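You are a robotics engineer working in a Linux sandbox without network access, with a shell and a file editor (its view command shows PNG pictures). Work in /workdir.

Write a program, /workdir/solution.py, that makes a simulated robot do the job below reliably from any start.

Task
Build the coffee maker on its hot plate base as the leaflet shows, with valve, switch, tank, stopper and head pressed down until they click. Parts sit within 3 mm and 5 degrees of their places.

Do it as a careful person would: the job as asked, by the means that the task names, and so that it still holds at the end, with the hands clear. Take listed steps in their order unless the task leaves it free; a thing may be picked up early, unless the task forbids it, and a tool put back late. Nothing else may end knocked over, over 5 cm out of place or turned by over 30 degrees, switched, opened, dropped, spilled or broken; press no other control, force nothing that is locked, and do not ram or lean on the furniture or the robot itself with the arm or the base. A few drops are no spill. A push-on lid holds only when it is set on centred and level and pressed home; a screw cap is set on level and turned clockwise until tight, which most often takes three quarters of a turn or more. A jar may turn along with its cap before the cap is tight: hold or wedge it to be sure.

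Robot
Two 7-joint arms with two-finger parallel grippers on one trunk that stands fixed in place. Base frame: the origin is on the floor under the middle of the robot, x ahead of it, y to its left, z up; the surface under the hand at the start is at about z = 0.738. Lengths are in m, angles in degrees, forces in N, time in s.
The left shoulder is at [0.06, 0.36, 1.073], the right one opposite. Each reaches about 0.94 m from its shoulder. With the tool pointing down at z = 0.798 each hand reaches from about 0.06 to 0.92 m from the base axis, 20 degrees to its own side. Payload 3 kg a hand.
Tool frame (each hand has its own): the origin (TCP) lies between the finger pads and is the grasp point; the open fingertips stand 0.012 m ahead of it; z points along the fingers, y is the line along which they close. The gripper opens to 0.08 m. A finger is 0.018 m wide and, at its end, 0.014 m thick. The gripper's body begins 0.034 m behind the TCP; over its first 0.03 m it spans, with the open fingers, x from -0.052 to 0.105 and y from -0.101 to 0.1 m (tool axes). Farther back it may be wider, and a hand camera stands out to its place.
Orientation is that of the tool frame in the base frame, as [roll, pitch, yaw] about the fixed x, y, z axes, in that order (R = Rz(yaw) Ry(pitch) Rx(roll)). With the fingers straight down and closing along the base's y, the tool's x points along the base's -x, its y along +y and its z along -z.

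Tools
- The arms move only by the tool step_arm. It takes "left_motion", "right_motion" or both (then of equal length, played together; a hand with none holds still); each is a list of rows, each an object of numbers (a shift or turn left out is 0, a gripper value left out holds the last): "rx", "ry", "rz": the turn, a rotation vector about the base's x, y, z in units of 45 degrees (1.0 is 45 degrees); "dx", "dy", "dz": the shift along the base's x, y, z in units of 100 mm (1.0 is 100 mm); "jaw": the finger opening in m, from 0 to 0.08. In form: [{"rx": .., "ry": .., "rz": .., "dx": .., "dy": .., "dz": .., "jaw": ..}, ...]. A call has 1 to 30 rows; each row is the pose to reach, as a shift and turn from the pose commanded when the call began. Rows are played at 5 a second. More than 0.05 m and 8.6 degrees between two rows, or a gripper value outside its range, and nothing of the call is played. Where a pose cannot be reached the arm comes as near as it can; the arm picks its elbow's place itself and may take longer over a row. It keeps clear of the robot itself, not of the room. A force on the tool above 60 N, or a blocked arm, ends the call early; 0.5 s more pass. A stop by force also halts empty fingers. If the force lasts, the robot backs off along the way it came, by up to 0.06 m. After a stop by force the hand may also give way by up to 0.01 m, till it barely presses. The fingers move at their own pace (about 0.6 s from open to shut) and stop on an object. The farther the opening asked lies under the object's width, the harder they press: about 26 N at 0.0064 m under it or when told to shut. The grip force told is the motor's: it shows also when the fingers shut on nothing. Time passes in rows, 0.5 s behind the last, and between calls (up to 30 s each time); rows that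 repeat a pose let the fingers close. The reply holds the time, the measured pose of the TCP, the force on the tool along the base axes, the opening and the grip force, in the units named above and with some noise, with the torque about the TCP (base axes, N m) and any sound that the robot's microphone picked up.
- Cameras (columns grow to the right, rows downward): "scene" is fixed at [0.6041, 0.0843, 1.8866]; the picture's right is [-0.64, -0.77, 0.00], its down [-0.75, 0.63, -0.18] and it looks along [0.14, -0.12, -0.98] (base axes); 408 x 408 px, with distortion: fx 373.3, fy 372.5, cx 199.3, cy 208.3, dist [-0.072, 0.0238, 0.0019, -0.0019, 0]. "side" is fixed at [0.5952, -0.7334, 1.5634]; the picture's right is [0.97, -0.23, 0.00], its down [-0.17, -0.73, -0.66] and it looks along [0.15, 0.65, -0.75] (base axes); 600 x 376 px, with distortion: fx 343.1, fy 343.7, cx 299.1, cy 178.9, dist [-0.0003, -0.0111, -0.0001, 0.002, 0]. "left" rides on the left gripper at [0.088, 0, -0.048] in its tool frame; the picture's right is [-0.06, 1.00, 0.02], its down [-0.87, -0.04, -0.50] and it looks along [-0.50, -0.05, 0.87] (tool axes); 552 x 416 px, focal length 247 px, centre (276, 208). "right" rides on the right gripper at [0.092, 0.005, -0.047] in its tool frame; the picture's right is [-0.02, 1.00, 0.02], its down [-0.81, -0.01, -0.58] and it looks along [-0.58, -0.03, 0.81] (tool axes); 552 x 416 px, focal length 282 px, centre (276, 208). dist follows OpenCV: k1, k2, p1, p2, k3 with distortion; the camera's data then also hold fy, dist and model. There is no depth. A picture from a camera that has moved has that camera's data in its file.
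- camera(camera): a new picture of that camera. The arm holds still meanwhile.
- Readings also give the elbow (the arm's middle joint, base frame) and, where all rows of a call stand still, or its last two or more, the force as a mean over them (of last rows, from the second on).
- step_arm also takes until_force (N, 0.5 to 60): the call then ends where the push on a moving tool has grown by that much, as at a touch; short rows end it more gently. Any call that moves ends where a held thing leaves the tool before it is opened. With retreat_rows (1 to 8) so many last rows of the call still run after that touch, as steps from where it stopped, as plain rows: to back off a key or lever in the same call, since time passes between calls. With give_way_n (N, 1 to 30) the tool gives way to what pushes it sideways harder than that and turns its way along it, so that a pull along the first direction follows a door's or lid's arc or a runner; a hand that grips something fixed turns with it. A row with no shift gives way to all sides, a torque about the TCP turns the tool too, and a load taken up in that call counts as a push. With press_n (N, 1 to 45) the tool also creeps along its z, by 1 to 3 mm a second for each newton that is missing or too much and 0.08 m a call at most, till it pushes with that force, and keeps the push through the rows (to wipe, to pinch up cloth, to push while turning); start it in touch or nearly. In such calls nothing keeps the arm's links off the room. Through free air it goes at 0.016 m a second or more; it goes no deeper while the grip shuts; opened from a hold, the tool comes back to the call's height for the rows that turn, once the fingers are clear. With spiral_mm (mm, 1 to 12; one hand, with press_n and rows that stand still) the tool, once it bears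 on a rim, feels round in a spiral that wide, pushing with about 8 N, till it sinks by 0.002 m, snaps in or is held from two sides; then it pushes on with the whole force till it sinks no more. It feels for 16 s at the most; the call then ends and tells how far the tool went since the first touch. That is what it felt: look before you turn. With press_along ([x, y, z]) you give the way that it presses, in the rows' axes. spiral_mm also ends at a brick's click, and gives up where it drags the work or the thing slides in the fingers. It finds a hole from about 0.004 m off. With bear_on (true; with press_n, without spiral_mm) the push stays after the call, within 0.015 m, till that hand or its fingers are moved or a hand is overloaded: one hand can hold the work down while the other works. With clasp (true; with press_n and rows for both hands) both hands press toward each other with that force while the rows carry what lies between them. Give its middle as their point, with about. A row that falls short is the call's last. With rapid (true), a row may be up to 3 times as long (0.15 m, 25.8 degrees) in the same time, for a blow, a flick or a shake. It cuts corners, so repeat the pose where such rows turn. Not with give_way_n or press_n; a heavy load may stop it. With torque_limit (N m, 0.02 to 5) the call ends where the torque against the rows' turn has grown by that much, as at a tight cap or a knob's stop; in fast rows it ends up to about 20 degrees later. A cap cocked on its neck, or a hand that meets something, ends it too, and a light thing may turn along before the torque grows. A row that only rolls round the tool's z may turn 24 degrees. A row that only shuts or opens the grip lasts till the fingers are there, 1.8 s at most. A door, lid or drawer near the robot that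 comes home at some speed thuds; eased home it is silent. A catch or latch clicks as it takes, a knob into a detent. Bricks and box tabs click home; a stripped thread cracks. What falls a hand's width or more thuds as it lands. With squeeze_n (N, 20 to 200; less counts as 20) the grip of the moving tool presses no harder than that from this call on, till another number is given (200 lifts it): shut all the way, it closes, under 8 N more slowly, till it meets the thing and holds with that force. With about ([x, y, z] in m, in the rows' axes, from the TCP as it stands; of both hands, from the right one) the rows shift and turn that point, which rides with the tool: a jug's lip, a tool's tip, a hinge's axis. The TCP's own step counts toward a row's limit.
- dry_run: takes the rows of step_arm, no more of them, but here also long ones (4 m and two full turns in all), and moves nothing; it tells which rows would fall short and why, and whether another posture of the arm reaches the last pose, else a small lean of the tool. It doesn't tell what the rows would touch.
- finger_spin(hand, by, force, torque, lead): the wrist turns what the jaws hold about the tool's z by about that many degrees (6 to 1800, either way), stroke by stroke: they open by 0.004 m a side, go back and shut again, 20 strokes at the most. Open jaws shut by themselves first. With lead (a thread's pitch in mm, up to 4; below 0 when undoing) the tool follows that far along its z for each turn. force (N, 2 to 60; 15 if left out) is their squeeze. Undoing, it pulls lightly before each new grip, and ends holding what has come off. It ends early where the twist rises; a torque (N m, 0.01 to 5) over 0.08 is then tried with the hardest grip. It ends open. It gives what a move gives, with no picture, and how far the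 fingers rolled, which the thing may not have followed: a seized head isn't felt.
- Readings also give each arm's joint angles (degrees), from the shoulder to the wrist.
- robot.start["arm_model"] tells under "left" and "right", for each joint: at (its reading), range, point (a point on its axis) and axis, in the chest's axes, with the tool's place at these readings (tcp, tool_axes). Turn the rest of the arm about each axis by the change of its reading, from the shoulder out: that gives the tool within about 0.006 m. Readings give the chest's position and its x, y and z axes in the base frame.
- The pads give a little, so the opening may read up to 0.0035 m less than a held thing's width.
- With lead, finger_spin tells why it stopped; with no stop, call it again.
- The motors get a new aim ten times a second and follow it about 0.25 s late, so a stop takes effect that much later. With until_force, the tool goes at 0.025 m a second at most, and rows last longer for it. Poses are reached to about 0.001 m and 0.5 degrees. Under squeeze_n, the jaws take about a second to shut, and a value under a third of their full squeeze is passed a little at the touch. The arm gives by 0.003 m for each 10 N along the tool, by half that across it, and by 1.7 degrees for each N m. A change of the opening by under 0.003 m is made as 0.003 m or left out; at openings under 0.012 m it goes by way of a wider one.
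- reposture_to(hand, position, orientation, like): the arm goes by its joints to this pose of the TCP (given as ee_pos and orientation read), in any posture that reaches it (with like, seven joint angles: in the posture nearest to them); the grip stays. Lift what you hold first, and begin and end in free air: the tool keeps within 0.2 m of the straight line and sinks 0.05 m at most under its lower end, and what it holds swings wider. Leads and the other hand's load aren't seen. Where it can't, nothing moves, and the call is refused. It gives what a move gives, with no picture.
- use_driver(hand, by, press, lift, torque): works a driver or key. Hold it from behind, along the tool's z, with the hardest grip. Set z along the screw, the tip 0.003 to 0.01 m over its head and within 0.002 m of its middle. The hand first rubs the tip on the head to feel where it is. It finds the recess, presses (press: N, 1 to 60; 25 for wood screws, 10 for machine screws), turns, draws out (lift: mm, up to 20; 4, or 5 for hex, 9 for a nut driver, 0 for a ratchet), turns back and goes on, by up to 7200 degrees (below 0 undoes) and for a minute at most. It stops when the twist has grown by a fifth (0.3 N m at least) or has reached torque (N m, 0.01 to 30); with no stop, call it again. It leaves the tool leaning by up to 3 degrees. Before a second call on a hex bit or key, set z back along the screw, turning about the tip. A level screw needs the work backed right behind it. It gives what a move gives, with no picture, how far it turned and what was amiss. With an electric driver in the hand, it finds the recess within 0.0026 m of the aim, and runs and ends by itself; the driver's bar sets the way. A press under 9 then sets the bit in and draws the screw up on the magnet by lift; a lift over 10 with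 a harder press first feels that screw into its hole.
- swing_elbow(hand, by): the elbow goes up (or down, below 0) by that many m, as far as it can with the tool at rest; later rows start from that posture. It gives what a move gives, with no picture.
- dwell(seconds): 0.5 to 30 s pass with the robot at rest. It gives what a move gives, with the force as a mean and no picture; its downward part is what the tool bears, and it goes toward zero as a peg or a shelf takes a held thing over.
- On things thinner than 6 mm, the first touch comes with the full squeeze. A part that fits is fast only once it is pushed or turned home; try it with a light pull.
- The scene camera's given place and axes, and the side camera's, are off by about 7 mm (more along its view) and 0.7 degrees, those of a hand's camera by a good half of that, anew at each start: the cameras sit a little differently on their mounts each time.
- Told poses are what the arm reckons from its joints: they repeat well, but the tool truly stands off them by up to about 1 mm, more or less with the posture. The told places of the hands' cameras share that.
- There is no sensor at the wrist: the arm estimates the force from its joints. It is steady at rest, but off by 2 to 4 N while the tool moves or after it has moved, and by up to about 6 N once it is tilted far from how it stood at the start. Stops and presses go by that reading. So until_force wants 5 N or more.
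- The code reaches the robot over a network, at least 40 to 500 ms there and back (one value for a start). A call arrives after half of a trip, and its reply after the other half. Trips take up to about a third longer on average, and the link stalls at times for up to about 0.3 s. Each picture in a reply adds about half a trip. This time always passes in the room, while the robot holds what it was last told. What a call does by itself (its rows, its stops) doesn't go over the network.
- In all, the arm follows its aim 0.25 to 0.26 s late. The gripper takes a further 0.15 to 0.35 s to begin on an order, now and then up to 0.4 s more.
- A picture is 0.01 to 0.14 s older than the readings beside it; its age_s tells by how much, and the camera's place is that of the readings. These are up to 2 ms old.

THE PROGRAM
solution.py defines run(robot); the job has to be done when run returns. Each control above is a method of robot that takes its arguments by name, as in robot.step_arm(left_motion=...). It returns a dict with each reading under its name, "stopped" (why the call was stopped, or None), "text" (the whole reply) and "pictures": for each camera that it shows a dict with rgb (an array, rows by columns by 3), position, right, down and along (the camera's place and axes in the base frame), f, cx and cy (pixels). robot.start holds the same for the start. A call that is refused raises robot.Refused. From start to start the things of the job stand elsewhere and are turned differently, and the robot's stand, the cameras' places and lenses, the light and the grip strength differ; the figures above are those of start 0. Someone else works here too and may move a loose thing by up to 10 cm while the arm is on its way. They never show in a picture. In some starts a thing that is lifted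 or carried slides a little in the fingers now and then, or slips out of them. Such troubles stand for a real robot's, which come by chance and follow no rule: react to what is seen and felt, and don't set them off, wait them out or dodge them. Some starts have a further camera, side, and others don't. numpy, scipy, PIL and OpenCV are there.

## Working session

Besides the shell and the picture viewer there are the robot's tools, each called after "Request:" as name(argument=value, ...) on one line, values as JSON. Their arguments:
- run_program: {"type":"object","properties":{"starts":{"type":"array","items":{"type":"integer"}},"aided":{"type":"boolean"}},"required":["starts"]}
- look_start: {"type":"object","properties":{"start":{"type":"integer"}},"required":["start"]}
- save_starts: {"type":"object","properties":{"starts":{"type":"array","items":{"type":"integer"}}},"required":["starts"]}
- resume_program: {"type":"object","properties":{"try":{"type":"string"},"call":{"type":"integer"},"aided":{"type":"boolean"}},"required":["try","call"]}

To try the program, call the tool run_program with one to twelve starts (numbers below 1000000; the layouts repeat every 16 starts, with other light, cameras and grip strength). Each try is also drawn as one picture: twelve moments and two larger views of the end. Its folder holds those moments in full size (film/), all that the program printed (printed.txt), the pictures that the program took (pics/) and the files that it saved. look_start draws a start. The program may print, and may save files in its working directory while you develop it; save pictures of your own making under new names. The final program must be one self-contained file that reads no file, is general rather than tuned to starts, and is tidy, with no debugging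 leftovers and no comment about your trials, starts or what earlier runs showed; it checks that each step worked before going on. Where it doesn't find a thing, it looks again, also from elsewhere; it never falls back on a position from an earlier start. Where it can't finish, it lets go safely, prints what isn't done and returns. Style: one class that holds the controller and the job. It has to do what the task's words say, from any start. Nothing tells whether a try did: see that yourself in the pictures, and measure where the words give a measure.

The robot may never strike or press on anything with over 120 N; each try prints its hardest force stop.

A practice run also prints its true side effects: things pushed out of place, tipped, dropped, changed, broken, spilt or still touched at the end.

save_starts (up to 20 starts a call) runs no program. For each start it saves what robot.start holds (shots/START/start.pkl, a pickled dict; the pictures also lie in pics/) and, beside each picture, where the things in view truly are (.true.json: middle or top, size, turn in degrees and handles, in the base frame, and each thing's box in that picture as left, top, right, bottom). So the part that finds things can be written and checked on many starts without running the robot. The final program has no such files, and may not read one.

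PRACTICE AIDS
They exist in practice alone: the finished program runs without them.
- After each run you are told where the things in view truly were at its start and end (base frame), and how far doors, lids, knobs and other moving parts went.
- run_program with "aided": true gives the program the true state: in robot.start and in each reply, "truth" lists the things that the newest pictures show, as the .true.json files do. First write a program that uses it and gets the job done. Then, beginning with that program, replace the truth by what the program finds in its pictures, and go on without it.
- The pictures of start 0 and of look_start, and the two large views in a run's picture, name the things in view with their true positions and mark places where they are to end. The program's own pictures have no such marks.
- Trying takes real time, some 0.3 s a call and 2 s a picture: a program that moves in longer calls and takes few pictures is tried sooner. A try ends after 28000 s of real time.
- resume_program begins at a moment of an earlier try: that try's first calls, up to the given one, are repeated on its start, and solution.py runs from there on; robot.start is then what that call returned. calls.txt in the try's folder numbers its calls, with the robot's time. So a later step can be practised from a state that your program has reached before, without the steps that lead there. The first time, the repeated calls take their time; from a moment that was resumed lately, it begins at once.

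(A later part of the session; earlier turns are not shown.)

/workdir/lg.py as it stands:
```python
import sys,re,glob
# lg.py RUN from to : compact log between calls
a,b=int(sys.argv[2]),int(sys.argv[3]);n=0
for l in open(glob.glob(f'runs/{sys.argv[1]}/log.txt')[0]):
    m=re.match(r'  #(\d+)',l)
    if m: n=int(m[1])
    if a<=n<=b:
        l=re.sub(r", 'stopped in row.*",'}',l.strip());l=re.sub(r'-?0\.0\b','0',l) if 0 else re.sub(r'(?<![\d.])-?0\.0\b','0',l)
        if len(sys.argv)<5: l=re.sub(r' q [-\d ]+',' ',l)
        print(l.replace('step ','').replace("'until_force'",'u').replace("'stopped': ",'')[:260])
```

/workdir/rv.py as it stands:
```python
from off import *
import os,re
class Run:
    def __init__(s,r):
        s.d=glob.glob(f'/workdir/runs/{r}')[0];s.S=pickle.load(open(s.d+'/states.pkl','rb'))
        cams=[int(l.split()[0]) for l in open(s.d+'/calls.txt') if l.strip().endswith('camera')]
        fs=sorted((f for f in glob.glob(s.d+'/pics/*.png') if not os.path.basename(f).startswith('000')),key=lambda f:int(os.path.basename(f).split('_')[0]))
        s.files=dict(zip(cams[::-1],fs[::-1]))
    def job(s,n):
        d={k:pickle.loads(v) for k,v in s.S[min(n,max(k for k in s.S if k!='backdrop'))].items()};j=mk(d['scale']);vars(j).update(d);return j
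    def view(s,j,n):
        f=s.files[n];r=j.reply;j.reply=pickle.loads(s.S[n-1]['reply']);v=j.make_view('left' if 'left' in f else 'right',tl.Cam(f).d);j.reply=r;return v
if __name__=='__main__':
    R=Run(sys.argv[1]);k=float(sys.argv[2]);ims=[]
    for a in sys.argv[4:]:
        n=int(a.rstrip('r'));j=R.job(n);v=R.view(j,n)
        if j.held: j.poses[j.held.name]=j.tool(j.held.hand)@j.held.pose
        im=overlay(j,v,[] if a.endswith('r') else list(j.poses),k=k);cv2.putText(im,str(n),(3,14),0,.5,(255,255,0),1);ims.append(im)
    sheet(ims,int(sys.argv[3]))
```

```bash
cd /workdir && cat src/a_shapes.py; cat dev/x3.py; cat build.py
```

```text
"""Builds the coffee maker on its hot plate base with two arms and their hand cameras.

Every part is a small model of coloured solids.  The models are searched for and fitted to the
edges in the pictures, and they also serve to plan grasps that are in reach and touch nothing else.
Inside the program lengths are in mm and angles in degrees; a pose is a 4 x 4 matrix.
"""
from itertools import product
from types import SimpleNamespace as Record

import cv2
import numpy as np
from numpy.linalg import inv
from scipy.spatial import ConvexHull, KDTree
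from scipy.spatial.transform import Rotation

COLOURS = {
    'table': (125, 142, 130), 'unknown': (0, 0, 0), 'black': (42, 42, 42), 'hole': (8, 8, 8),
    'grey': (68, 70, 76), 'copper': (172, 85, 45), 'red': (170, 25, 35), 'blue': (35, 100, 185),
    'cream': (185, 185, 165), 'white': (195, 195, 190), 'yellow': (110, 85, 5),
    'steel': (125, 142, 130), 'silver': (130, 132, 135), 'clear': (119, 138, 150),
    'gap': (85, 92, 85), 'navy': (20, 55, 135),
}

# How the main colours look against the table: log brightness, red / green, blue / green; and their spread.
TINTS = {
    'black': ((-1.05, 0.05, 0.04), (0.7, 0.09, 0.06)), 'grey': ((-0.38, 0.075, 0.07), (0.38, 0.035, 0.045)),
    'copper': ((-0.27, 0.6, -0.3), (0.3, 0.22, 0.22)), 'red': ((-0.43, 1.05, -0.05), (0.35, 0.3, 0.2)),
    'cream': ((0.3, 0.11, 0.0), (0.35, 0.045, 0.05)), 'white': ((0.45, 0.1, 0.04), (0.2, 0.045, 0.05)),
    'yellow': ((-0.85, 0.32, -0.68), (0.45, 0.18, 0.28)), 'clear': ((-0.09, -0.04, 0.115), (0.3, 0.06, 0.05)),
    'blue': ((-0.1, -0.28, 0.43), (0.28, 0.16, 0.15)), 'navy': ((-0.7, -0.45, 0.65), (0.45, 0.28, 0.28)),
    'paper': ((0, 0.11, 0.02), (1.2, 0.06, 0.06)), 'table': ((0, 0, 0), (0.35, 0.035, 0.035)),
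}

# Solids are ('box', colour, x range, y range, z range[, corner radius]),
# ('frame', colour, x range, y range, z range, wall) and ('lathe', colour, (x, y), [(r, z), ...]).
# The machine's x runs from the tank to the hot plate; the first solid has the part's main colour.
SHAPES = {
    'base': [
        ('box', 'black', (-105.3, 105.3), (-73.2, 73.2), (0, 32.6), 8.3),
        ('frame', 'black', (-102.7, -31.6), (-63.8, 63.8), (32.6, 39.7), 2.3),
        ('lathe', 'black', (39.2, 0), [(49.3, 32.6), (49.3, 37.2), (44.7, 37.2), (44.7, 32.6)]),
        ('lathe', 'grey', (39.2, 0), [(0, 35.9), (44.7, 35.9)]),
        ('lathe', 'copper', (-67.3, 0), [(5.1, 33.1), (8.3, 33.1)]),
        ('lathe', 'hole', (-67.3, 0), [(0, 33.1), (5.1, 33.1)]),
        ('lathe', 'copper', (-67.3, -35.2), [(6.1, 33.1), (9.3, 33.1)]),
        ('lathe', 'hole', (-67.3, -35.2), [(0, 33.1), (6.1, 33.1)]),
        ('box', 'hole', (73.4, 94.2), (-63.3, -48.1), (30, 32.7)),
    ],
    'switch': [
        ('box', 'red', (-9.3, 9.3), (-6.2, 6.2), (19.3, 26.1), 3),
        ('box', 'red', (-7.7, 7.7), (-4.8, 4.8), (26.1, 27.8)),
        ('box', 'black', (-11.6, 11.6), (-8.7, 8.7), (15.8, 19.3)),
        ('box', 'black', (-9.6, 9.6), (-6.6, 6.6), (0, 15.8)),
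    ],
    'valve': [
        ('lathe', 'blue', (0, 0), [(0, 0), (5.8, 0), (5.8, 15), (7.1, 15), (7.1, 30.6), (5.1, 33.3), (0, 33.3)]),
    ],
    'tube': [
        ('lathe', 'copper', (0, 0), [(0, 0), (4.8, 0), (4.8, 201), (0, 201)]),
    ],
    'tank': [
        ('frame', 'clear', (-32.1, 32.1), (-60.4, 60.4), (0, 155.8), 2.3),
        ('box', 'clear', (-32.1, 32.1), (-60.4, 60.4), (0, 2.2)),
        ('lathe', 'gap', (0, 0), [(0, 2.4), (6.4, 2.4)]),
        ('lathe', 'gap', (0, -35.2), [(0, 2.4), (8.4, 2.4)]),
        *[('box', 'white', (-19.5, 19.5), (-60.7, -60), (z, z + 10.4)) for z in (33.2, 60.6, 87.9, 115.3)],
    ],
    'jug': [
        ('lathe', 'black', (0, 0), [(37.9, 79.5), (37.9, 92.4), (33.2, 92.4), (33.2, 79.4)]),
        ('box', 'black', (36.1, 79.5), (-7.9, 7.9), (78.7, 90.3)),
        ('box', 'black', (70.5, 83.9), (-8.8, 8.8), (25, 87.3), 4.7),
        ('lathe', 'steel', (0, 0), [(0, 0), (44, 0), (44, 60), (37.9, 79.5)]),
        ('lathe', 'silver', (0, 0), [(0, 2), (42, 2), (42, 60), (36, 79.5)]),
    ],
    'stopper': [
        ('lathe', 'black', (0, 0), [(0, 0), (31.8, 0), (31.8, 7.2), (38.1, 7.2), (38.1, 9.4), (35.7, 10.9), (0, 10.9)]),
        ('lathe', 'grey', (0, 0), [(11, 10.9), (11, 22.5), (0, 22.5)]),
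    ],
    'head': [
        ('frame', 'black', (-99.1, 99.1), (-62.5, 62.5), (7.5, 46.3), 2.2),
        ('frame', 'black', (-96, -38), (-57, 57), (0, 10.8), 3.5),
        ('frame', 'black', (-97, 97), (-59.5, 59.5), (7.5, 10.8), 8),
        ('frame', 'black', (-18, 98), (-59, 59), (7.5, 10.8), 11.5),
        ('box', 'black', (-42.5, -17), (-58, 58), (7.5, 10.8)),
        ('lathe', 'black', (40.5, 0), [(49.2, 7.5), (49.2, 0), (45.9, 0), (45.9, 10.8), (57.5, 10.8)]),
        ('box', 'black', (-26.5, -20), (-10.7, 10.7), (10.8, 30.5)),
        ('box', 'black', (-26.5, -20), (-10.7, -7.5), (30.5, 40)),
        ('box', 'black', (-26.5, -20), (7.5, 10.7), (30.5, 40)),
        ('box', 'steel', (-94, 94), (-62.9, -62), (17.3, 38.5)),
        ('box', 'black', (-8, 6), (-49, -35), (7.5, 10.8)),
        ('box', 'black', (-8, 6), (35, 49), (7.5, 10.8)),
        ('box', 'black', (76, 90), (-49, -35), (7.5, 10.8)),
        ('box', 'black', (76, 90), (35, 49), (7.5, 10.8)),
    ],
    'cone': [
        ('lathe', 'grey', (0, 0), [(0, 0), (23.5, 0), (45.1, 31.1), (45.1, 42.7), (51.8, 42.7), (51.8, 45.5),
                                   (45.1, 45.5), (45.1, 56.3), (42, 56.3), (42, 31), (21.5, 2.5), (0, 2.5)]),
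    ],
    'mesh': [
        ('lathe', 'yellow', (0, 0), [(21.9, 2), (40.5, 31.4), (40.5, 47.6)]),
        ('lathe', 'yellow', (0, 0), [(36.9, 47.6), (36.9, 28.7), (19.9, 2.5)]),
        ('lathe', 'black', (0, 0), [(40.5, 47.6), (40.5, 52.5), (36.9, 52.5), (36.9, 47.6)]),
        ('lathe', 'black', (0, 0), [(0, 0), (21.9, 0), (21.9, 2), (19.9, 2.5), (0, 2.5)]),
        ('box', 'black', (-37.6, 37.6), (-3.8, 3.8), (40.3, 52.5)),
    ],
    'arm': [
        ('box', 'white', (-52, 45), (-6.2, 6.2), (4.5, 13.6)),
        ('lathe', 'white', (-56, 0), [(0, 0), (8.3, 0), (8.3, 14.7), (0, 14.7)]),
        ('lathe', 'white', (50.8, 0), [(0, 2), (13.2, 2), (13.2, 13.1), (12, 14.7), (0, 14.7)]),
    ],
    'cover': [
        ('box', 'black', (-99.2, 99.2), (-62.6, 62.6), (6.9, 9.1), 3.8),
        ('box', 'black', (-95.3, 95.3), (-59, 59), (0, 6.9), 3.8),
        ('box', 'unknown', (-28, 28), (-5.9, 5.9), (9.1, 25.3), 4),
        ('box', 'silver', (-28, 28), (-5.9, 5.9), (25.3, 25.8), 4),
    ],
    'valve stand': [('box', 'cream', (-29, 29), (-19, 19), (0, 15.8))],
    'tube stand': [('box', 'cream', (-29, 29), (-19, 19), (0, 43.8))],
    'finger': [
        ('box', 'unknown', (-10.5, 10.5), (-1, 15.5), (-11, 11.5)),
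        ('box', 'unknown', (-11.5, 11.5), (4, 22), (-20, -9)),
        ('box', 'unknown', (-12.5, 12.5), (6, 28), (-45, -18)),
    ],
    'palm': [
        ('box', 'unknown', (-22, 22), (-102, 102), (-50, -34)),
        ('box', 'unknown', (-32, 32), (-104, 104), (-125, -50)),
        ('box', 'unknown', (-53, -20), (-20, 20), (-90, -43)),
        ('box', 'unknown', (66, 114), (-22, 22), (-90, -42)),
        ('box', 'unknown', (20, 80), (-14, 14), (-108, -66)),
        ('box', 'unknown', (-60, 60), (-60, 60), (-260, -108)),
    ],
}
import sys
_print=print
class X(Logged):
    def note(s,*a): s.log('>',s.n,*a)
    def fit(s,g,views,slack,*a,**k):
        f=super().fit(g,views,slack,*a,**k);who=sys._getframe(1).f_code.co_name;n=next(iter(g))
        if who!='search' and (who!='check_loose' or f.count>25 and f.score<.5):
            fr=a[0] if a else k.get('frame',g[n]);s.log('   ',who,n,'%.2f'%f.score,f.count,s.six(inv(fr)@f.pose@inv(g[n])@fr))
        return f
    def search(s,n,*a,**k):
        f=super().search(n,*a,**k);s.log('    search',n,'%.2f'%f.score,f.count,s.six(f.pose));return f
    def survey(s):
        if s.resumed: return
        super().survey()
        if s.truth: s.note('survey scale %.3f/%.3f table %.1f/%.0f'%(s.scale,s.truth[LONG['base']]['size'][0]/.211,s.table,s.truth[LONG['base']]['foot_top_z'][0]*1000))
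    def where(s,tag):
        if s.held: s.log('   ',tag,s.six(inv(s.seat(s.held.name))@s.carried()),'true',s.rel(s.held.name))
    def rel(s,n):
        if LONG[n] not in s.truth: return ''
        b=s.true_pose('base');t=s.truth[LONG[n]];k=s.poses;s.poses={'base':b}
        for m in PARTS: s.poses[m]=s.seat(m)
        p=s.poses[n];s.poses=k
        return f1(np.r_[s.apply(inv(p),np.array(t['centre'])*1000)-s.models[n].centre,t['tilt'],0 if PARTS[n].round else (t['yaw']-s.yaw(b)+180)%360-180])
    def pick(s,p):
        n,spot=p.name,p.spot
        s.note('pick',n,p.hand,'%.0f'%p.cost,s.six(p.pick.pose@DOWN),'' if spot is None else 'to '+s.six(spot));super().pick(p)
    def nudge(s,n):
        s.note('nudge',n);super().nudge(n)
    def descend(s,t):
        s.where('over');h=super().descend(t);s.where('down');return h
    def review(s,h,n):
        super().review(h,n);s.note('review',n,s.six(inv(s.seat(n))@s.poses[n]),'true',s.rel(n),s.clicked)
    def advance(s,n):
        try: return super().advance(n)
        except Exception as e: s.note('TROUBLE',n,str(e)[:200]);raise
    def install(s,n):
        if n not in s.built: super().install(n)
def run(robot):
    s=X(robot)
    try: s.run()
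    except Exception: traceback.print_exc(file=s.out);print('CRASH')
    if s.truth:
        s.call('camera',camera='scene');s.note('END',*[n+s.rel(n) for n in s.built[1:]],'cpu %.0f'%(time.process_time()-s.t0))
    s.dump();s.out.flush()
import sys,glob
parts=['src/a_shapes.py','src/a2_consts.py']+sorted(glob.glob('src/[b-h]_*.py'))
s=''.join(open(f).read() for f in parts).rstrip('\n')+'\n'
import os,pickle,base64,zlib
if os.environ.get('RES'):
    r,n=os.environ['RES'].split(':');S=pickle.load(open(f'runs/{r}/states.pkl','rb'))
    s+='\nRESUME=%r,%r\n'%(int(n),base64.b64encode(zlib.compress(pickle.dumps({**S[int(n)],'backdrop':pickle.dumps(S['backdrop'].astype('f4').round())}))))
if len(sys.argv)>1: s+='\n\n'+''.join(open(f).read()+'\n' for f in ['dev/log.py']+sys.argv[1:])
else: s+='\n\ndef run(robot):\n    CoffeeMakerJob(robot).run()\n'
open('solution.py','w').write(s);compile(s,'solution.py','exec');print(len(s.splitlines()),'lines')
```

```bash
cd /workdir && cat src/b_vision.py
```

```text
    # ------------------------------------------------------------------ geometry

    @staticmethod
    def shift(x=0.0, y=0.0, z=0.0):
        pose = np.eye(4)
        pose[:3, 3] = x, y, z
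        return pose

    @staticmethod
    def turn(x=0.0, y=0.0, z=0.0):
        pose = np.eye(4)
        pose[:3, :3] = cv2.Rodrigues(np.radians([x, y, z]).astype(float))[0]
        return pose

    @staticmethod
    def apply(pose, points):
        return np.asarray(points, float) @ pose[:3, :3].T + pose[:3, 3]

    @staticmethod
    def rotation(pose):
        return Rotation.from_matrix(pose[:3, :3]).as_rotvec(degrees=True)

    @staticmethod
    def yaw(pose):
        return np.degrees(np.arctan2(pose[1, 0], pose[0, 0]))

    @staticmethod
    def tilt(pose):
        return np.degrees(np.arccos(np.clip(pose[2, 2], -1, 1)))

    @staticmethod
    def unit(vectors):
        return vectors / (np.linalg.norm(vectors, axis=-1, keepdims=True) + 1e-12)

    # ------------------------------------------------------------------ models

    @staticmethod
    def primitives(solids):
        """Splits solids into boxes (colour, low, high) and cone bands (colour, x, y, r0, z0, r1, z1)."""
        boxes, bands = [], []
        for kind, colour, *size in solids:
            colour = list(COLOURS).index(colour)
            if kind == 'lathe':
                bands += [(colour, *size[0], *a, *b) for a, b in zip(size[1], size[1][1:])]
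                continue
            (x0, x1), (y0, y1), (z0, z1) = size[:3]
            w = size[3] if len(size) > 3 else 0
            spans = [(x0, x1, y0, y1)]
            if kind == 'frame':
                spans = [(x0, x1, y0, y0 + w), (x0, x1, y1 - w, y1),
                         (x0, x0 + w, y0 + w, y1 - w), (x1 - w, x1, y0 + w, y1 - w)]
            elif w:
                spans = [(x0, x1, y0 + w, y1 - w), (x0 + w, x1 - w, y0, y1)]
                for x, y in product((x0 + w, x1 - w), (y0 + w, y1 - w)):
                    bands += [(colour, x, y, w, z0, w, z1), (colour, x, y, w, z1, 0, z1)]
            boxes += [(colour, a, c, z0, b, d, z1) for a, b, c, d in spans]
        return np.array(boxes, float).reshape(-1, 7), np.array(bands, float).reshape(-1, 7)

    @staticmethod
    def spread(length, gap):
        """Fractions that divide a length into pieces of about the given size."""
        count = max(1, int(length / gap + 0.537))
        return (np.arange(count) + 0.5) / count

    def build_model(self, solids, scale=1.0):
        """A model holds its primitives, samples along their edges and a cloud on their surface."""
        boxes, bands = self.primitives(solids)
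        boxes[:, 1:] *= scale
        bands[:, 1:] *= scale
        edges, cloud = [], []
        for index, (colour, *corners) in enumerate(boxes):
            low, high = np.reshape(corners, (2, 3))
            for axis, pick in product(range(3), product((0, 1), repeat=2)):
                along = self.spread(high[axis] - low[axis], 1.0)
                at = np.tile(np.insert(np.array(pick, float), axis, 0), (len(along), 1))
                at[:, axis] = along
                edges.append(np.c_[low + at * (high - low), np.tile([*np.eye(3)[axis], index], (len(at), 1))])
            grid = np.array(list(product(*[np.linspace(0, 1, int(s / 5) + 2) for s in high - low])))
            grid = grid[((grid == 0) | (grid == 1)).any(1)]
            cloud.append(np.c_[low + grid * (high - low), np.full(len(grid), colour)])
        for index, (colour, x, y, r0, z0, r1, z1) in enumerate(bands, len(boxes)):
            for r, z in ((r0, z0), (r1, z1)):
                a = 2 * np.pi * self.spread(2 * np.pi * r, 1.0)
                edges.append(np.c_[x + r * np.cos(a), y + r * np.sin(a), z + 0 * a,
                                   -np.sin(a), np.cos(a), 0 * a, index + 0 * a])
            for r, z in np.linspace((r0, z0), (r1, z1), int(np.hypot(r1 - r0, z1 - z0) / 5) + 2):
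                a = 2 * np.pi * self.spread(2 * np.pi * r, 4.0)
                cloud.append(np.c_[x + r * np.cos(a), y + r * np.sin(a), z + 0 * a, colour + 0 * a])
        cloud = np.vstack(cloud)
        low, high = cloud[:, :3].min(0), cloud[:, :3].max(0)
        return Record(boxes=boxes, bands=bands, edges=np.vstack(edges), cloud=cloud[:, :3], low=low, high=high,
                      colours=np.r_[boxes[:, 0], bands[:, 0]].astype(int), main=solids[0][1],
                      body=cloud[cloud[:, 3] == list(COLOURS).index(solids[0][1]), :3],
                      centre=(low + high) / 2, radius=np.linalg.norm(high - low) / 2)

    def set_scale(self, scale):
        self.scale = scale
        self.models = {name: self.build_model(solids, 1.0 if name in ('finger', 'palm') else scale)
                       for name, solids in SHAPES.items()}

    @staticmethod
    def hit_boxes(low, high, origin, rays):
        """The distance along each ray to each box; infinite where it misses."""
        near, far = -np.inf, np.inf
        for axis in range(3):
            slope = 1 / (rays[:, axis, None] + 1e-12)
            a, b = (low[:, axis] - origin[axis]) * slope, (high[:, axis] - origin[axis]) * slope
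            near, far = np.maximum(near, np.minimum(a, b)), np.minimum(far, np.maximum(a, b))
        return np.where((near <= far) & (far > 0), near, np.inf)

    @staticmethod
    def hit_bands(bands, origin, rays):
        _, x, y, r0, z0, r1, z1 = bands.T
        dx, dy, dz = rays.T[:, :, None]
        ox, oy, oz = origin[0] - x, origin[1] - y, origin[2]
        flat = np.abs(z1 - z0) < 0.01
        slope = np.where(flat, 0, r1 - r0) / np.where(flat, 1, z1 - z0)
        radius = r0 + slope * (oz - z0)
        a = dx * dx + dy * dy - (slope * dz) ** 2 + 1e-12
        b = ox * dx + oy * dy - radius * slope * dz
        square = b * b - a * (ox * ox + oy * oy - radius ** 2)
        root = np.sqrt(np.maximum(square, 0))
        t = (z0 - oz) / (dz + 1e-12)
        r = np.hypot(ox + t * dx, oy + t * dy)
        best = np.where(flat & (t > 0) & ((r - r0) * (r - r1) <= 0), t, np.inf)
        for t in ((-b - root) / a, (-b + root) / a):
            z = oz + t * dz
            best = np.where(~flat & (square > 0) & (t > 0) & (t < best) & ((z - z0) * (z - z1) <= 0), t, best)
        return best

    def cast(self, things, origin, rays):
        """For each ray the colour that it meets, and which primitive of the first thing (else -1)."""
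        depth = np.where(rays[:, 2] < 0, (self.table - 1 - origin[2]) / (rays[:, 2] - 1e-12), np.inf)
        colour = np.where(depth < 3000, TABLE, UNKNOWN)
        depth = np.full(len(rays), np.inf)
        primitive = np.full(len(rays), -1)
        for number, (name, pose) in enumerate(things):
            model = self.models[name]
            start, local = (origin - pose[:3, 3]) @ pose[:3, :3], rays @ pose[:3, :3]
            near = np.flatnonzero(self.hit_boxes(model.low[None] - 1, model.high[None] + 1, start, local)[:, 0] < depth)
            if not len(near):
                continue
            hits = np.c_[self.hit_boxes(model.boxes[:, 1:4], model.boxes[:, 4:], start, local[near]),
                         self.hit_bands(model.bands, start, local[near])]
            first, distance = hits.argmin(1), hits.min(1)
            closer = distance < depth[near]
            near, first = near[closer], first[closer]
            depth[near], colour[near] = distance[closer], model.colours[first]
            primitive[near] = first if number == 0 else -1
        return colour, primitive

    def edge_samples(self, model, eye):
        """The model's fixed edges and the outlines of its round faces as seen from a point."""
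        samples = [model.edges]
        for index, (_, x, y, r0, z0, r1, z1) in enumerate(model.bands, len(model.boxes)):
            if abs(z1 - z0) < 1:
                continue
            cosine = (r0 + (r1 - r0) / (z1 - z0) * (eye[2] - z0)) / (np.hypot(eye[0] - x, eye[1] - y) + 1e-9)
            for side in (-1, 1) if abs(cosine) < 1 else ():
                a = np.arctan2(eye[1] - y, eye[0] - x) + side * np.arccos(cosine)
                p, q = (np.array([x + r * np.cos(a), y + r * np.sin(a), z]) for r, z in ((r0, z0), (r1, z1)))
                along = self.spread(np.linalg.norm(q - p), 1.0)[:, None]
                samples.append(np.c_[p + along * (q - p), np.tile([*self.unit(q - p), index], (len(along), 1))])
        return np.vstack(samples)

    # ------------------------------------------------------------------ pictures

    def make_view(self, camera, data):
        told = self.shift(*np.asarray(data['position']) * 1000)
        told[:3, :3] = Rotation.from_matrix(np.array([data['right'], data['down'], data['along']]).T).as_matrix()
        tools = {hand: self.tool(hand) for hand in SIDES}
        self.brackets.setdefault(camera, []).append(inv(told) @ tools[camera])
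        tools[camera] = told @ np.median(self.brackets[camera], axis=0)
        hands = []
        for hand, tool in tools.items():
            half = self.width(hand) / 2
            hands += [('finger', tool @ self.turn(z=a) @ self.shift(y=half)) for a in (0, 180)]
            hands += [('palm', tool)] if hand != camera else []
        if self.held:
            hands.append((self.held.name, tools[self.held.hand] @ self.held.pose))
        return Record(camera=camera, told=told, f=data['f'], centre=np.array([data['cx'], data['cy']]) - 0.5,
                      rgb=np.asarray(data['rgb'])[..., :3].astype(np.float32), hands=hands, tool=tools[camera],
                      opening=self.width(camera), tints=None)

    def eye(self, view):
        return view.told @ self.mounts[view.camera]

    def project(self, view, points):
        """Pixel positions of points, and whether they lie in the picture."""
        local = self.apply(inv(self.eye(view)), points)
        pixels = local[..., :2] / np.maximum(local[..., 2:], 1.0) * view.f + view.centre
        return pixels, (local[..., 2] > 25) & (np.abs(pixels - view.centre) < view.centre - 4).all(-1)

    def rays(self, view, pixels):
        return self.unit(np.c_[(pixels - view.centre) / view.f, np.ones(len(pixels))]) @ self.eye(view)[:3, :3].T

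    @staticmethod
    def sample(image, pixels):
        pixels = np.clip(pixels, -10, 2000).astype(np.float32)
        return cv2.remap(image, pixels[..., 0], pixels[..., 1], cv2.INTER_LINEAR, borderMode=cv2.BORDER_REPLICATE)

    def expected_edges(self, view, name, poses, gap=2.5):
        """Points of a thing at which the view should show a change of colour, with normal and change."""
        model, pose, origin = self.models[name], poses[name], self.eye(view)[:3, 3]
        samples = self.edge_samples(model, (origin - pose[:3, 3]) @ pose[:3, :3])
        distance = np.linalg.norm(self.apply(pose, model.centre) - origin)
        gap *= np.clip(model.radius / 50, 0.5, 1.6)
        ids = np.arange(0, len(samples), max(1, round(gap * distance / view.f)))
        points = self.apply(pose, samples[ids, :3])
        pixels, keep = self.project(view, points)
        tangent = self.project(view, points + samples[ids, 3:6] @ pose[:3, :3].T)[0] - pixels
        normals = self.unit(tangent)[:, ::-1] * (1, -1)
        keep &= np.linalg.norm(tangent, axis=1) > 0.2 * view.f / distance
        things = [(name, pose)] + [item for item in [*poses.items(), *view.hands] if item[0] != name]

        def sides(offset):
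            probes = np.r_[pixels[keep] - offset * normals[keep], pixels[keep] + offset * normals[keep]]
            return (a.reshape(2, -1) for a in self.cast(things, origin, self.rays(view, probes)))

        colours, primitive = sides(0.2)
        change = PALETTE[colours[1]] - PALETTE[colours[0]]
        real = ((primitive == samples[ids[keep], 6]).any(0) & (colours != UNKNOWN).all(0)
                & (np.linalg.norm(change, axis=1) > 18))
        keep[keep] = real
        clean = (next(sides(1.3)) == colours[:, real]).all(0)
        keep[keep] = clean
        return Record(ids=ids[keep], points=points[keep], normals=normals[keep], change=change[real][clean])

    def find_edges(self, view, pixels, edges, span):
        """How far along its normal each expected edge is found (pixels), and how distinct it is (0 to 1)."""
        steps = np.arange(-np.ceil(span) - 1.5, np.ceil(span) + 1.6, 0.5)
        line = pixels[:, None] + steps[:, None] * edges.normals[:, None]
        tangent = (edges.normals[:, ::-1] * (1, -1))[:, None]
        strip = sum(self.sample(view.rgb, line + k * tangent) for k in (-1.1, 0, 1.1)) / 3
        slopes = (strip[:, 4:] + strip[:, 3:-1] - strip[:, 1:-3] - strip[:, :-4]) @ OPPONENT.T
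        way = self.unit(edges.change)
        # Where only the hue is expected to change, a step in brightness counts either way.
        slope = np.einsum('nsc,nc->ns', slopes, way) + 0.7 * np.abs(slopes[..., 0]) * (np.abs(way[:, :1]) < 0.12)
        before, peak, after = slope[:, :-2], slope[:, 1:-1], slope[:, 2:]
        size = np.maximum(peak, 0) / np.linalg.norm(edges.change, axis=1)[:, None]
        rating = np.where((peak >= before) & (peak > after), size, 0) * np.exp(-(steps[3:-3] / span) ** 2)
        at = np.arange(len(pixels)), rating.argmax(1)
        bend = np.minimum(before[at] - 2 * peak[at] + after[at], -1e-6)
        offset = steps[3:-3][at[1]] + np.clip(0.25 * (before[at] - after[at]) / bend, -0.5, 0.5)
        offset += BLOOM * way[:, 0]
        distinct = np.clip(np.minimum(size[at] / 0.25, (peak[at] - 5) / 7), 0, 1)
        return offset, distinct * (rating[at] > 0)

    def match(self, view, points, edges, span):
        """Finds edges near the given points, with the pixels that they move by per mm and per change of mount."""
        offset, distinct = self.find_edges(view, self.project(view, points)[0], edges, span)
        local = self.apply(inv(self.eye(view)), points)
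        pull = np.c_[edges.normals, -(edges.normals * local[:, :2]).sum(1) / local[:, 2]] * view.f / local[:, 2:]
        blur = np.hypot(0.5, 0.3 * view.f / local[:, 2])
        weight = distinct / blur ** 2 / (1 + len(points) / 12)
        return Record(offset=offset, distinct=distinct, blur=blur, weight=weight, pull=pull @ self.eye(view)[:3, :3].T,
                      mount=-np.c_[pull, np.radians(np.cross(local, pull))])

    @staticmethod
    def solve(rows, matches, span, slack, total):
        """One robust least-squares step, and the share of the edges that agree with it."""
        rows, step = np.vstack(rows), np.zeros(len(slack))
        offsets, distinct, blur, weights = np.hstack([(m.offset, m.distinct, m.blur, m.weight) for m in matches])
        for width in (span, span / 2, span / 3):
            weighted = rows.T * (weights / (1 + ((offsets - rows @ step) / np.maximum(width, 1.5 * blur)) ** 2) ** 2)
            step = np.linalg.solve(weighted @ rows + np.diag(slack ** -2), weighted @ offsets - total / slack ** 2)
        return step, float(np.mean(distinct * (np.abs(offsets - rows @ step) < 2 * blur)))

    def fit(self, guess, views, slack, frame=None, spans=(7, 4, 2.5)):
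        """Moves the guessed things as one body till their edges lie on those in the views.

        slack tells how far (mm, degrees) they may be off along and about the axes of the frame.
        The score is the share of the expected edges that is there.
        """
        first = next(iter(guess))
        frame = self.shift(*guess[first][:3, 3]) if frame is None else frame
        slack = np.r_[slack, VIEW_DOUBT * len(views)] + 1e-4
        total, poses, axes = np.zeros(len(slack)), dict(guess), frame[:3, :3]
        score = count = 0
        for span in spans:
            scene = {**self.poses, **poses}
            sets = [(view, self.expected_edges(view, name, scene)) for view in views for name in poses]
            sets = [(view, edges) for view, edges in sets if len(edges.points)]
            count = sum(len(edges.points) for _, edges in sets)
            if count < 8:
                return Record(poses=poses, pose=poses[first], score=0.0, count=count)
            for _ in range(4):
                pivot = frame[:3, 3] + axes @ total[:3]
                matches = [self.match(view, edges.points, edges, span) for view, edges in sets]
                rows = []
                for match, (view, edges) in zip(matches, sets):
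                    spin, sway = (np.radians(np.cross(edges.points - at, match.pull)) for at in (pivot, view.tool[:3, 3]))
                    doubts = [np.c_[match.pull[:, 2], sway[:, :2]] * (other is view) for other in views]
                    rows.append(np.hstack([match.pull @ axes, spin @ axes, *doubts]))
                step, score = self.solve(rows, matches, span, slack, total)
                total[:6] += step[:6]
                change = self.shift(*pivot + axes @ step[:3]) @ self.turn(*axes @ step[3:6]) @ self.shift(*-pivot)
                poses = {name: change @ pose for name, pose in poses.items()}
                for _, edges in sets:
                    edges.points = self.apply(change, edges.points)
        return Record(poses=poses, pose=poses[first], score=score, count=count)

    def pad_edges(self, view):
        """The edges of the dark finger pads, which show how the camera sits on the hand."""
        points, normals = [], []
        for side, ends in product((1, -1), PAD_EDGES):
            line = self.apply(view.tool, (np.linspace(*ends, 5) + (0, view.opening / 2, 0)) * (1, side, 1))
            pixels = self.project(view, line)[0]
            points += list(line)
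            normals += [side * self.unit(pixels[-1] - pixels[0])[::-1] * (1, -1)] * len(line)
        return Record(points=np.array(points), normals=np.array(normals), change=np.tile([-100, 0, 0], (len(points), 1)))

    def calibrate(self, views, names, spans):
        """Fits the cameras' mounts, the table's height and the parts' size, along with the parts' places."""
        slack = np.r_[np.tile([4, 4, 5, 0.4, 0.4, 0.4], 2), 8, 0.03, np.tile([5, 5, 3], len(names))]
        total, score = np.zeros(len(slack)), 0
        for span in spans:
            rows, matches = [], []
            for view, name in product(views, [None] + names):
                edges = self.expected_edges(view, name, self.poses) if name else self.pad_edges(view)
                if not len(edges.points):
                    continue
                match = self.match(view, edges.points, edges, span)
                row = np.zeros((len(edges.points), len(slack)))
                row[:, :12] = np.hstack([match.mount * (hand == view.camera) for hand in SIDES])
                if name:
                    lever, at = edges.points - self.poses[name][:3, 3], 14 + 3 * names.index(name)
                    row[:, 12], row[:, 13] = match.pull[:, 2], (match.pull * lever).sum(1)
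                    row[:, at:at + 3] = np.c_[match.pull[:, :2], np.radians(np.cross(lever, match.pull)[:, 2])]
                rows.append(row)
                matches.append(match)
            step, score = self.solve(rows, matches, span, slack, total)
            total += step
            for hand, change in zip(SIDES, step[:12].reshape(2, 6)):
                self.mounts[hand] = self.mounts[hand] @ self.shift(*change[:3]) @ self.turn(*change[3:])
            self.table += step[12]
            self.set_scale(self.scale * (1 + step[13]))
            self.poses = {name: self.shift(z=step[12]) @ pose for name, pose in self.poses.items()}
            for name, (x, y, turn) in zip(names, step[14:].reshape(-1, 3)):
                self.poses[name] = self.shift(x, y) @ self.poses[name] @ self.turn(z=turn)
        return score
```

```bash
cd /workdir && python3 lg.py 018_start115 385 420 | cut -c1-200; ls runs/018_start115; ls runs/018_start115/pics | sed -n '100,135p' | tr '\n' ' '; cat crop.py
```

```text
#385 r 8 [0 0 50.0]  -> [682.9 -107.1 984.5] F [-1.7 3.3 -0.6] w17.5 g0 
#386 r 5 [-19.7 -16.4 71.6]  -> [663.4 -123.6 1056.4] F [-1.5 2.5 -1.1] w80.0 g0 
#387 cam right
#388 r 8 [86.3 18.5 7.4]  -> [749.7 -105.2 1063.4] F [-3.0 3.2 -0.1] w80.0 g0 
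#389 cam right
sight_machine base 0.84 1193 [-0.4 0 0 0 0 0.1]
sight_tube tube 1.00 52 [0 0 0 0.1 0 0]
sight_machine cone 0.97 218 [0.2 -0.3 0 0 0 0]
review mesh 0.79 720 [-0.1 -0.3 0.8 0 0.1 0]
review mesh 0.78 725 [-0.4 0.1 0.8 -0.1 -0.1 -0.1]
> 389 review mesh [-0.7 0.1 0.6 -0.1 0 -0.2] true [-2.1 0.4 0.5 0 0] False
> 389 pick arm right 7 [-30.8 0 14.7 23.5 0 178.5]
#390 r 23 [-189.7 -160.4 -251.2]  -> [559.8 -265.0 812.5] F [-2.3 0.4 0] w21.7 g0 
#391 cam right
sight_part arm 0.97 227 [0.4 -0.8 0 0 0 0]
sight_part arm 0.97 227 [0.3 -0.8 0 0 0 0]
#392 r 6 [-0.8 -0.2 -32.0]  -> [558.8 -265.8 780.5] F [-1.4 1.8 2.3] w21.7 g0 
#393 cam right
sight_part arm 0.96 228 [-0.3 0.2 0 0 0 0]
sight_part arm 0.97 455 [-0.2 0.1 0 0 0 0]
#394 r 3 [0.1 0.1 -4.0]  -> [559.4 -265.2 776.8] F [-1.8 2.1 2.3] w21.7 g0 
#395 r 8 [0 0 -21.5] {u: 8} -> [558.9 -265.5 755.2] F [-2.3 1.4 1.8] w21.7 g0 
#396 r 3 [0 0 -2.7] {u: 8} -> [558.8 -265.4 752.3] F [-2.0 2.2 1.4] w21.7 g0 
#397 r 3 [0 0 0]  -> [558.8 -265.5 752.5] F [-1.9 1.8 2.0] w12.1 g65 
#398 r 8 [0 0 60.0]  -> [558.7 -265.5 812.2] F [-2.5 1.0 1.0] w12.1 g65 
#399 cam right
check_grip arm 0.82 96 [0 0.1 0 0 0 0.1]
check_grip arm 0.90 86 [2.7 0 0.9 -0.1 2.9 -0.4]
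#400 r 24 [140.2 235.2 180.7]  -> [699.0 -29.8 992.8] F [-1.8 3.4 0.9] w12.1 g65 
#401 cam right
check_grip arm 0.61 96 [0 0.1 0 0 0.1 0.1]
check_grip arm 0.87 82 [1.7 0 1.3 -0.1 3.2 -0.3]
sight_machine base 0.88 476 [-0.7 0.1 0 0 0 0.3]
sight_tube tube 0.00 0 [0 0 0 0 0 0]
sight_machine head 0.96 406 [0.4 -0.2 0 0 0 -0.2]
#402 r 6 [0.2 1.9 -16.3] {u: 8} -> [699.4 -28.3 976.6] F [-1.4 2.2 0.5] w12.1 g65 
#403 cam right
check_grip arm 0.81 85 [0 0 0 0 0.1 0]
check_grip arm 0.96 84 [1.7 0 -0.7 0 -0.2 0]
sight_machine base 0.86 442 [-0.3 -0.3 0 0 0 0.4]
sight_tube tube 0.00 0 [0 0 0 0 0 0]
sight_machine head 0.89 353 [0.2 -0.1 0 0 0 0]
#404 r 3 [-0.2 2.2 -5.1]  -> [699.3 -26.2 971.7] F [-1.5 0.4 1.3] w12.1 g65 
#405 r 3 [0 0 -2.0] {u: 8} -> [699.3 -26.0 969.3] F [-1.5 1.5 0.4] w12.1 g65 
#406 r 3 [-0.2 -0.2 -1.9] {u: 8} -> [699.6 -25.9 967.4] F [-1.0 1.7 0.3] w12.1 g65 
over [-1.0 0.5 12.8 0 0 0.7] true [-4.1 0.8 12.4 3.0 1.0]
#407 r 11 [0 0 -14.0] {u: 6} -> [699.9 -26.0 962.4] F [-2.8 3.2 1.8] w12.1 g65 {'TOUCH'}
down [-1.0 0.8 7.8 0 0.1 0.7] true [-4.1 0.8 8.4 3.0 1.0]
#408 r 3 [0 0 9.0]  -> [699.1 -26.7 971.4] F [-1.6 1.5 0.4] w12.1 g65 
#409 r 3 [-0.3 1.0 0]  -> [699.1 -25.4 971.3] F [-1.4 2.5 1.2] w12.1 g65 
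#410 r 3 [0 0 -2.0] {u: 8} -> [698.9 -25.2 968.9] F [-1.7 2.6 2.1] w12.1 g65 
#411 r 3 [-0.3 -0.1 -1.7] {u: 8} -> [699.0 -25.0 967.9] F [-1.5 2.2 2.2] w12.1 g65 
over [-1.7 -0.3 13.3 0 0 0.7] true [-4.9 -0.4 13.4 3.0 1.0]
#412 r 11 [0 0 -14.5] {u: 6} -> [699.0 -25.5 962.4] F [-1.6 2.1 2.3] w12.1 g65 {'TOUCH'}
down [-1.3 -0.1 7.7 0.1 0.3 0.7] true [-5.1 0.6 7.4 3.0 1.0]
#413 r 3 [0 0 9.0]  -> [699.0 -25.2 970.9] F [-1.6 3.4 1.7] w12.1 g65 
#414 r 3 [0.3 -1.6 0]  -> [699.2 -26.9 970.7] F [-2.5 3.4 1.1] w12.1 g65 
#415 r 3 [0 0 -2.0] {u: 8} -> [699.0 -26.8 969.4] F [-3.1 3.2 1.4] w12.1 g65 
#416 r 3 [-0.3 -0.2 -2.0] {u: 8} -> [698.5 -27.2 967.2] F [-2.0 4.2 0.5] w12.1 g65 
over [0.6 -0.3 12.8 0 -0.2 0.7] true [-2.9 0 13.4 2.0 1.0]
#417 r 10 [0 0 -13.9] {u: 6} -> [699.5 -26.8 962.5] F [-2.2 1.7 2.7] w12.1 g65 {'TOUCH'}
down [0 0.6 8.0 0 -0.1 0.7] true [-4.1 0.8 8.4 2.0 1.0]
#418 r 3 [0 0 9.0]  -> [698.8 -27.2 970.9] F [-2.0 2.7 -0.6] w12.1 g65 
#419 r 3 [1.3 1.9 -0.1]  -> [699.9 -25.5 970.4] F [-1.8 2.9 1.1] w12.1 g65 
#420 r 3 [0 0 -2.0] {u: 8} -> [699.8 -25.4 969.4] F [-1.9 3.0 1.1] w12.1 g65 
calls.txt
film
film.png
log.txt
pics
printed.txt
solution.py
states.pkl
texts.txt
127_left.png 129_left.json 129_left.png 131_left.json 131_left.png 146_left.json 146_left.png 148_left.json 148_left.png 153_right.json 153_right.png 155_right.json 155_right.png 162_right.json 162_right.png 164_right.json 164_right.png 166_right.json 166_right.png 176_right.json 176_right.png 178_right.json 178_right.png 183_left.json 183_left.png 185_left.json 185_left.png 192_left.json 192_left.png 194_left.json 194_left.png 196_left.json 196_left.png 198_left.json 198_left.png 220_left.json from rv import *
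# crop.py RUN size cols n:name[:r] ...
R=Run(sys.argv[1]);ims=[]
for a in sys.argv[4:]:
    n,name,*raw=a.split(':');n=int(n);j=R.job(n);v=R.view(j,n)
    if j.held: j.poses[j.held.name]=v.tool@j.held.pose if v.camera==j.held.hand else j.tool(j.held.hand)@j.held.pose
    im=overlay(j,v,[] if raw else [name],crop=name,size=int(sys.argv[2]));cv2.putText(im,a,(3,14),0,.5,(255,255,0),1);ims.append(im)
sheet(ims,int(sys.argv[3]))
```

```bash
cd /workdir && export OMP_NUM_THREADS=1 && python3 crop.py 018_start115 480 3 393:arm 399:arm 401:arm 403:arm:r 403:arm 393:arm:r; cat rv.py
```

```text
from off import *
import os,re
class Run:
    def __init__(s,r):
        s.d=glob.glob(f'/workdir/runs/{r}')[0];s.S=pickle.load(open(s.d+'/states.pkl','rb'))
        cams=[int(l.split()[0]) for l in open(s.d+'/calls.txt') if l.strip().endswith('camera')]
        fs=sorted((f for f in glob.glob(s.d+'/pics/*.png') if not os.path.basename(f).startswith('000')),key=lambda f:int(os.path.basename(f).split('_')[0]))
        s.files=dict(zip(cams[::-1],fs[::-1]))
    def job(s,n):
        d={k:pickle.loads(v) for k,v in s.S[min(n,max(k for k in s.S if k!='backdrop'))].items()};j=mk(d['scale']);vars(j).update(d);return j
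    def view(s,j,n):
        f=s.files[n];r=j.reply;j.reply=pickle.loads(s.S[n-1]['reply']);v=j.make_view('left' if 'left' in f else 'right',tl.Cam(f).d);j.reply=r;return v
if __name__=='__main__':
    R=Run(sys.argv[1]);k=float(sys.argv[2]);ims=[]
    for a in sys.argv[4:]:
        n=int(a.rstrip('r'));j=R.job(n);v=R.view(j,n)
        if j.held: j.poses[j.held.name]=j.tool(j.held.hand)@j.held.pose
        im=overlay(j,v,[] if a.endswith('r') else list(j.poses),k=k);cv2.putText(im,str(n),(3,14),0,.5,(255,255,0),1);ims.append(im)
    sheet(ims,int(sys.argv[3]))
```

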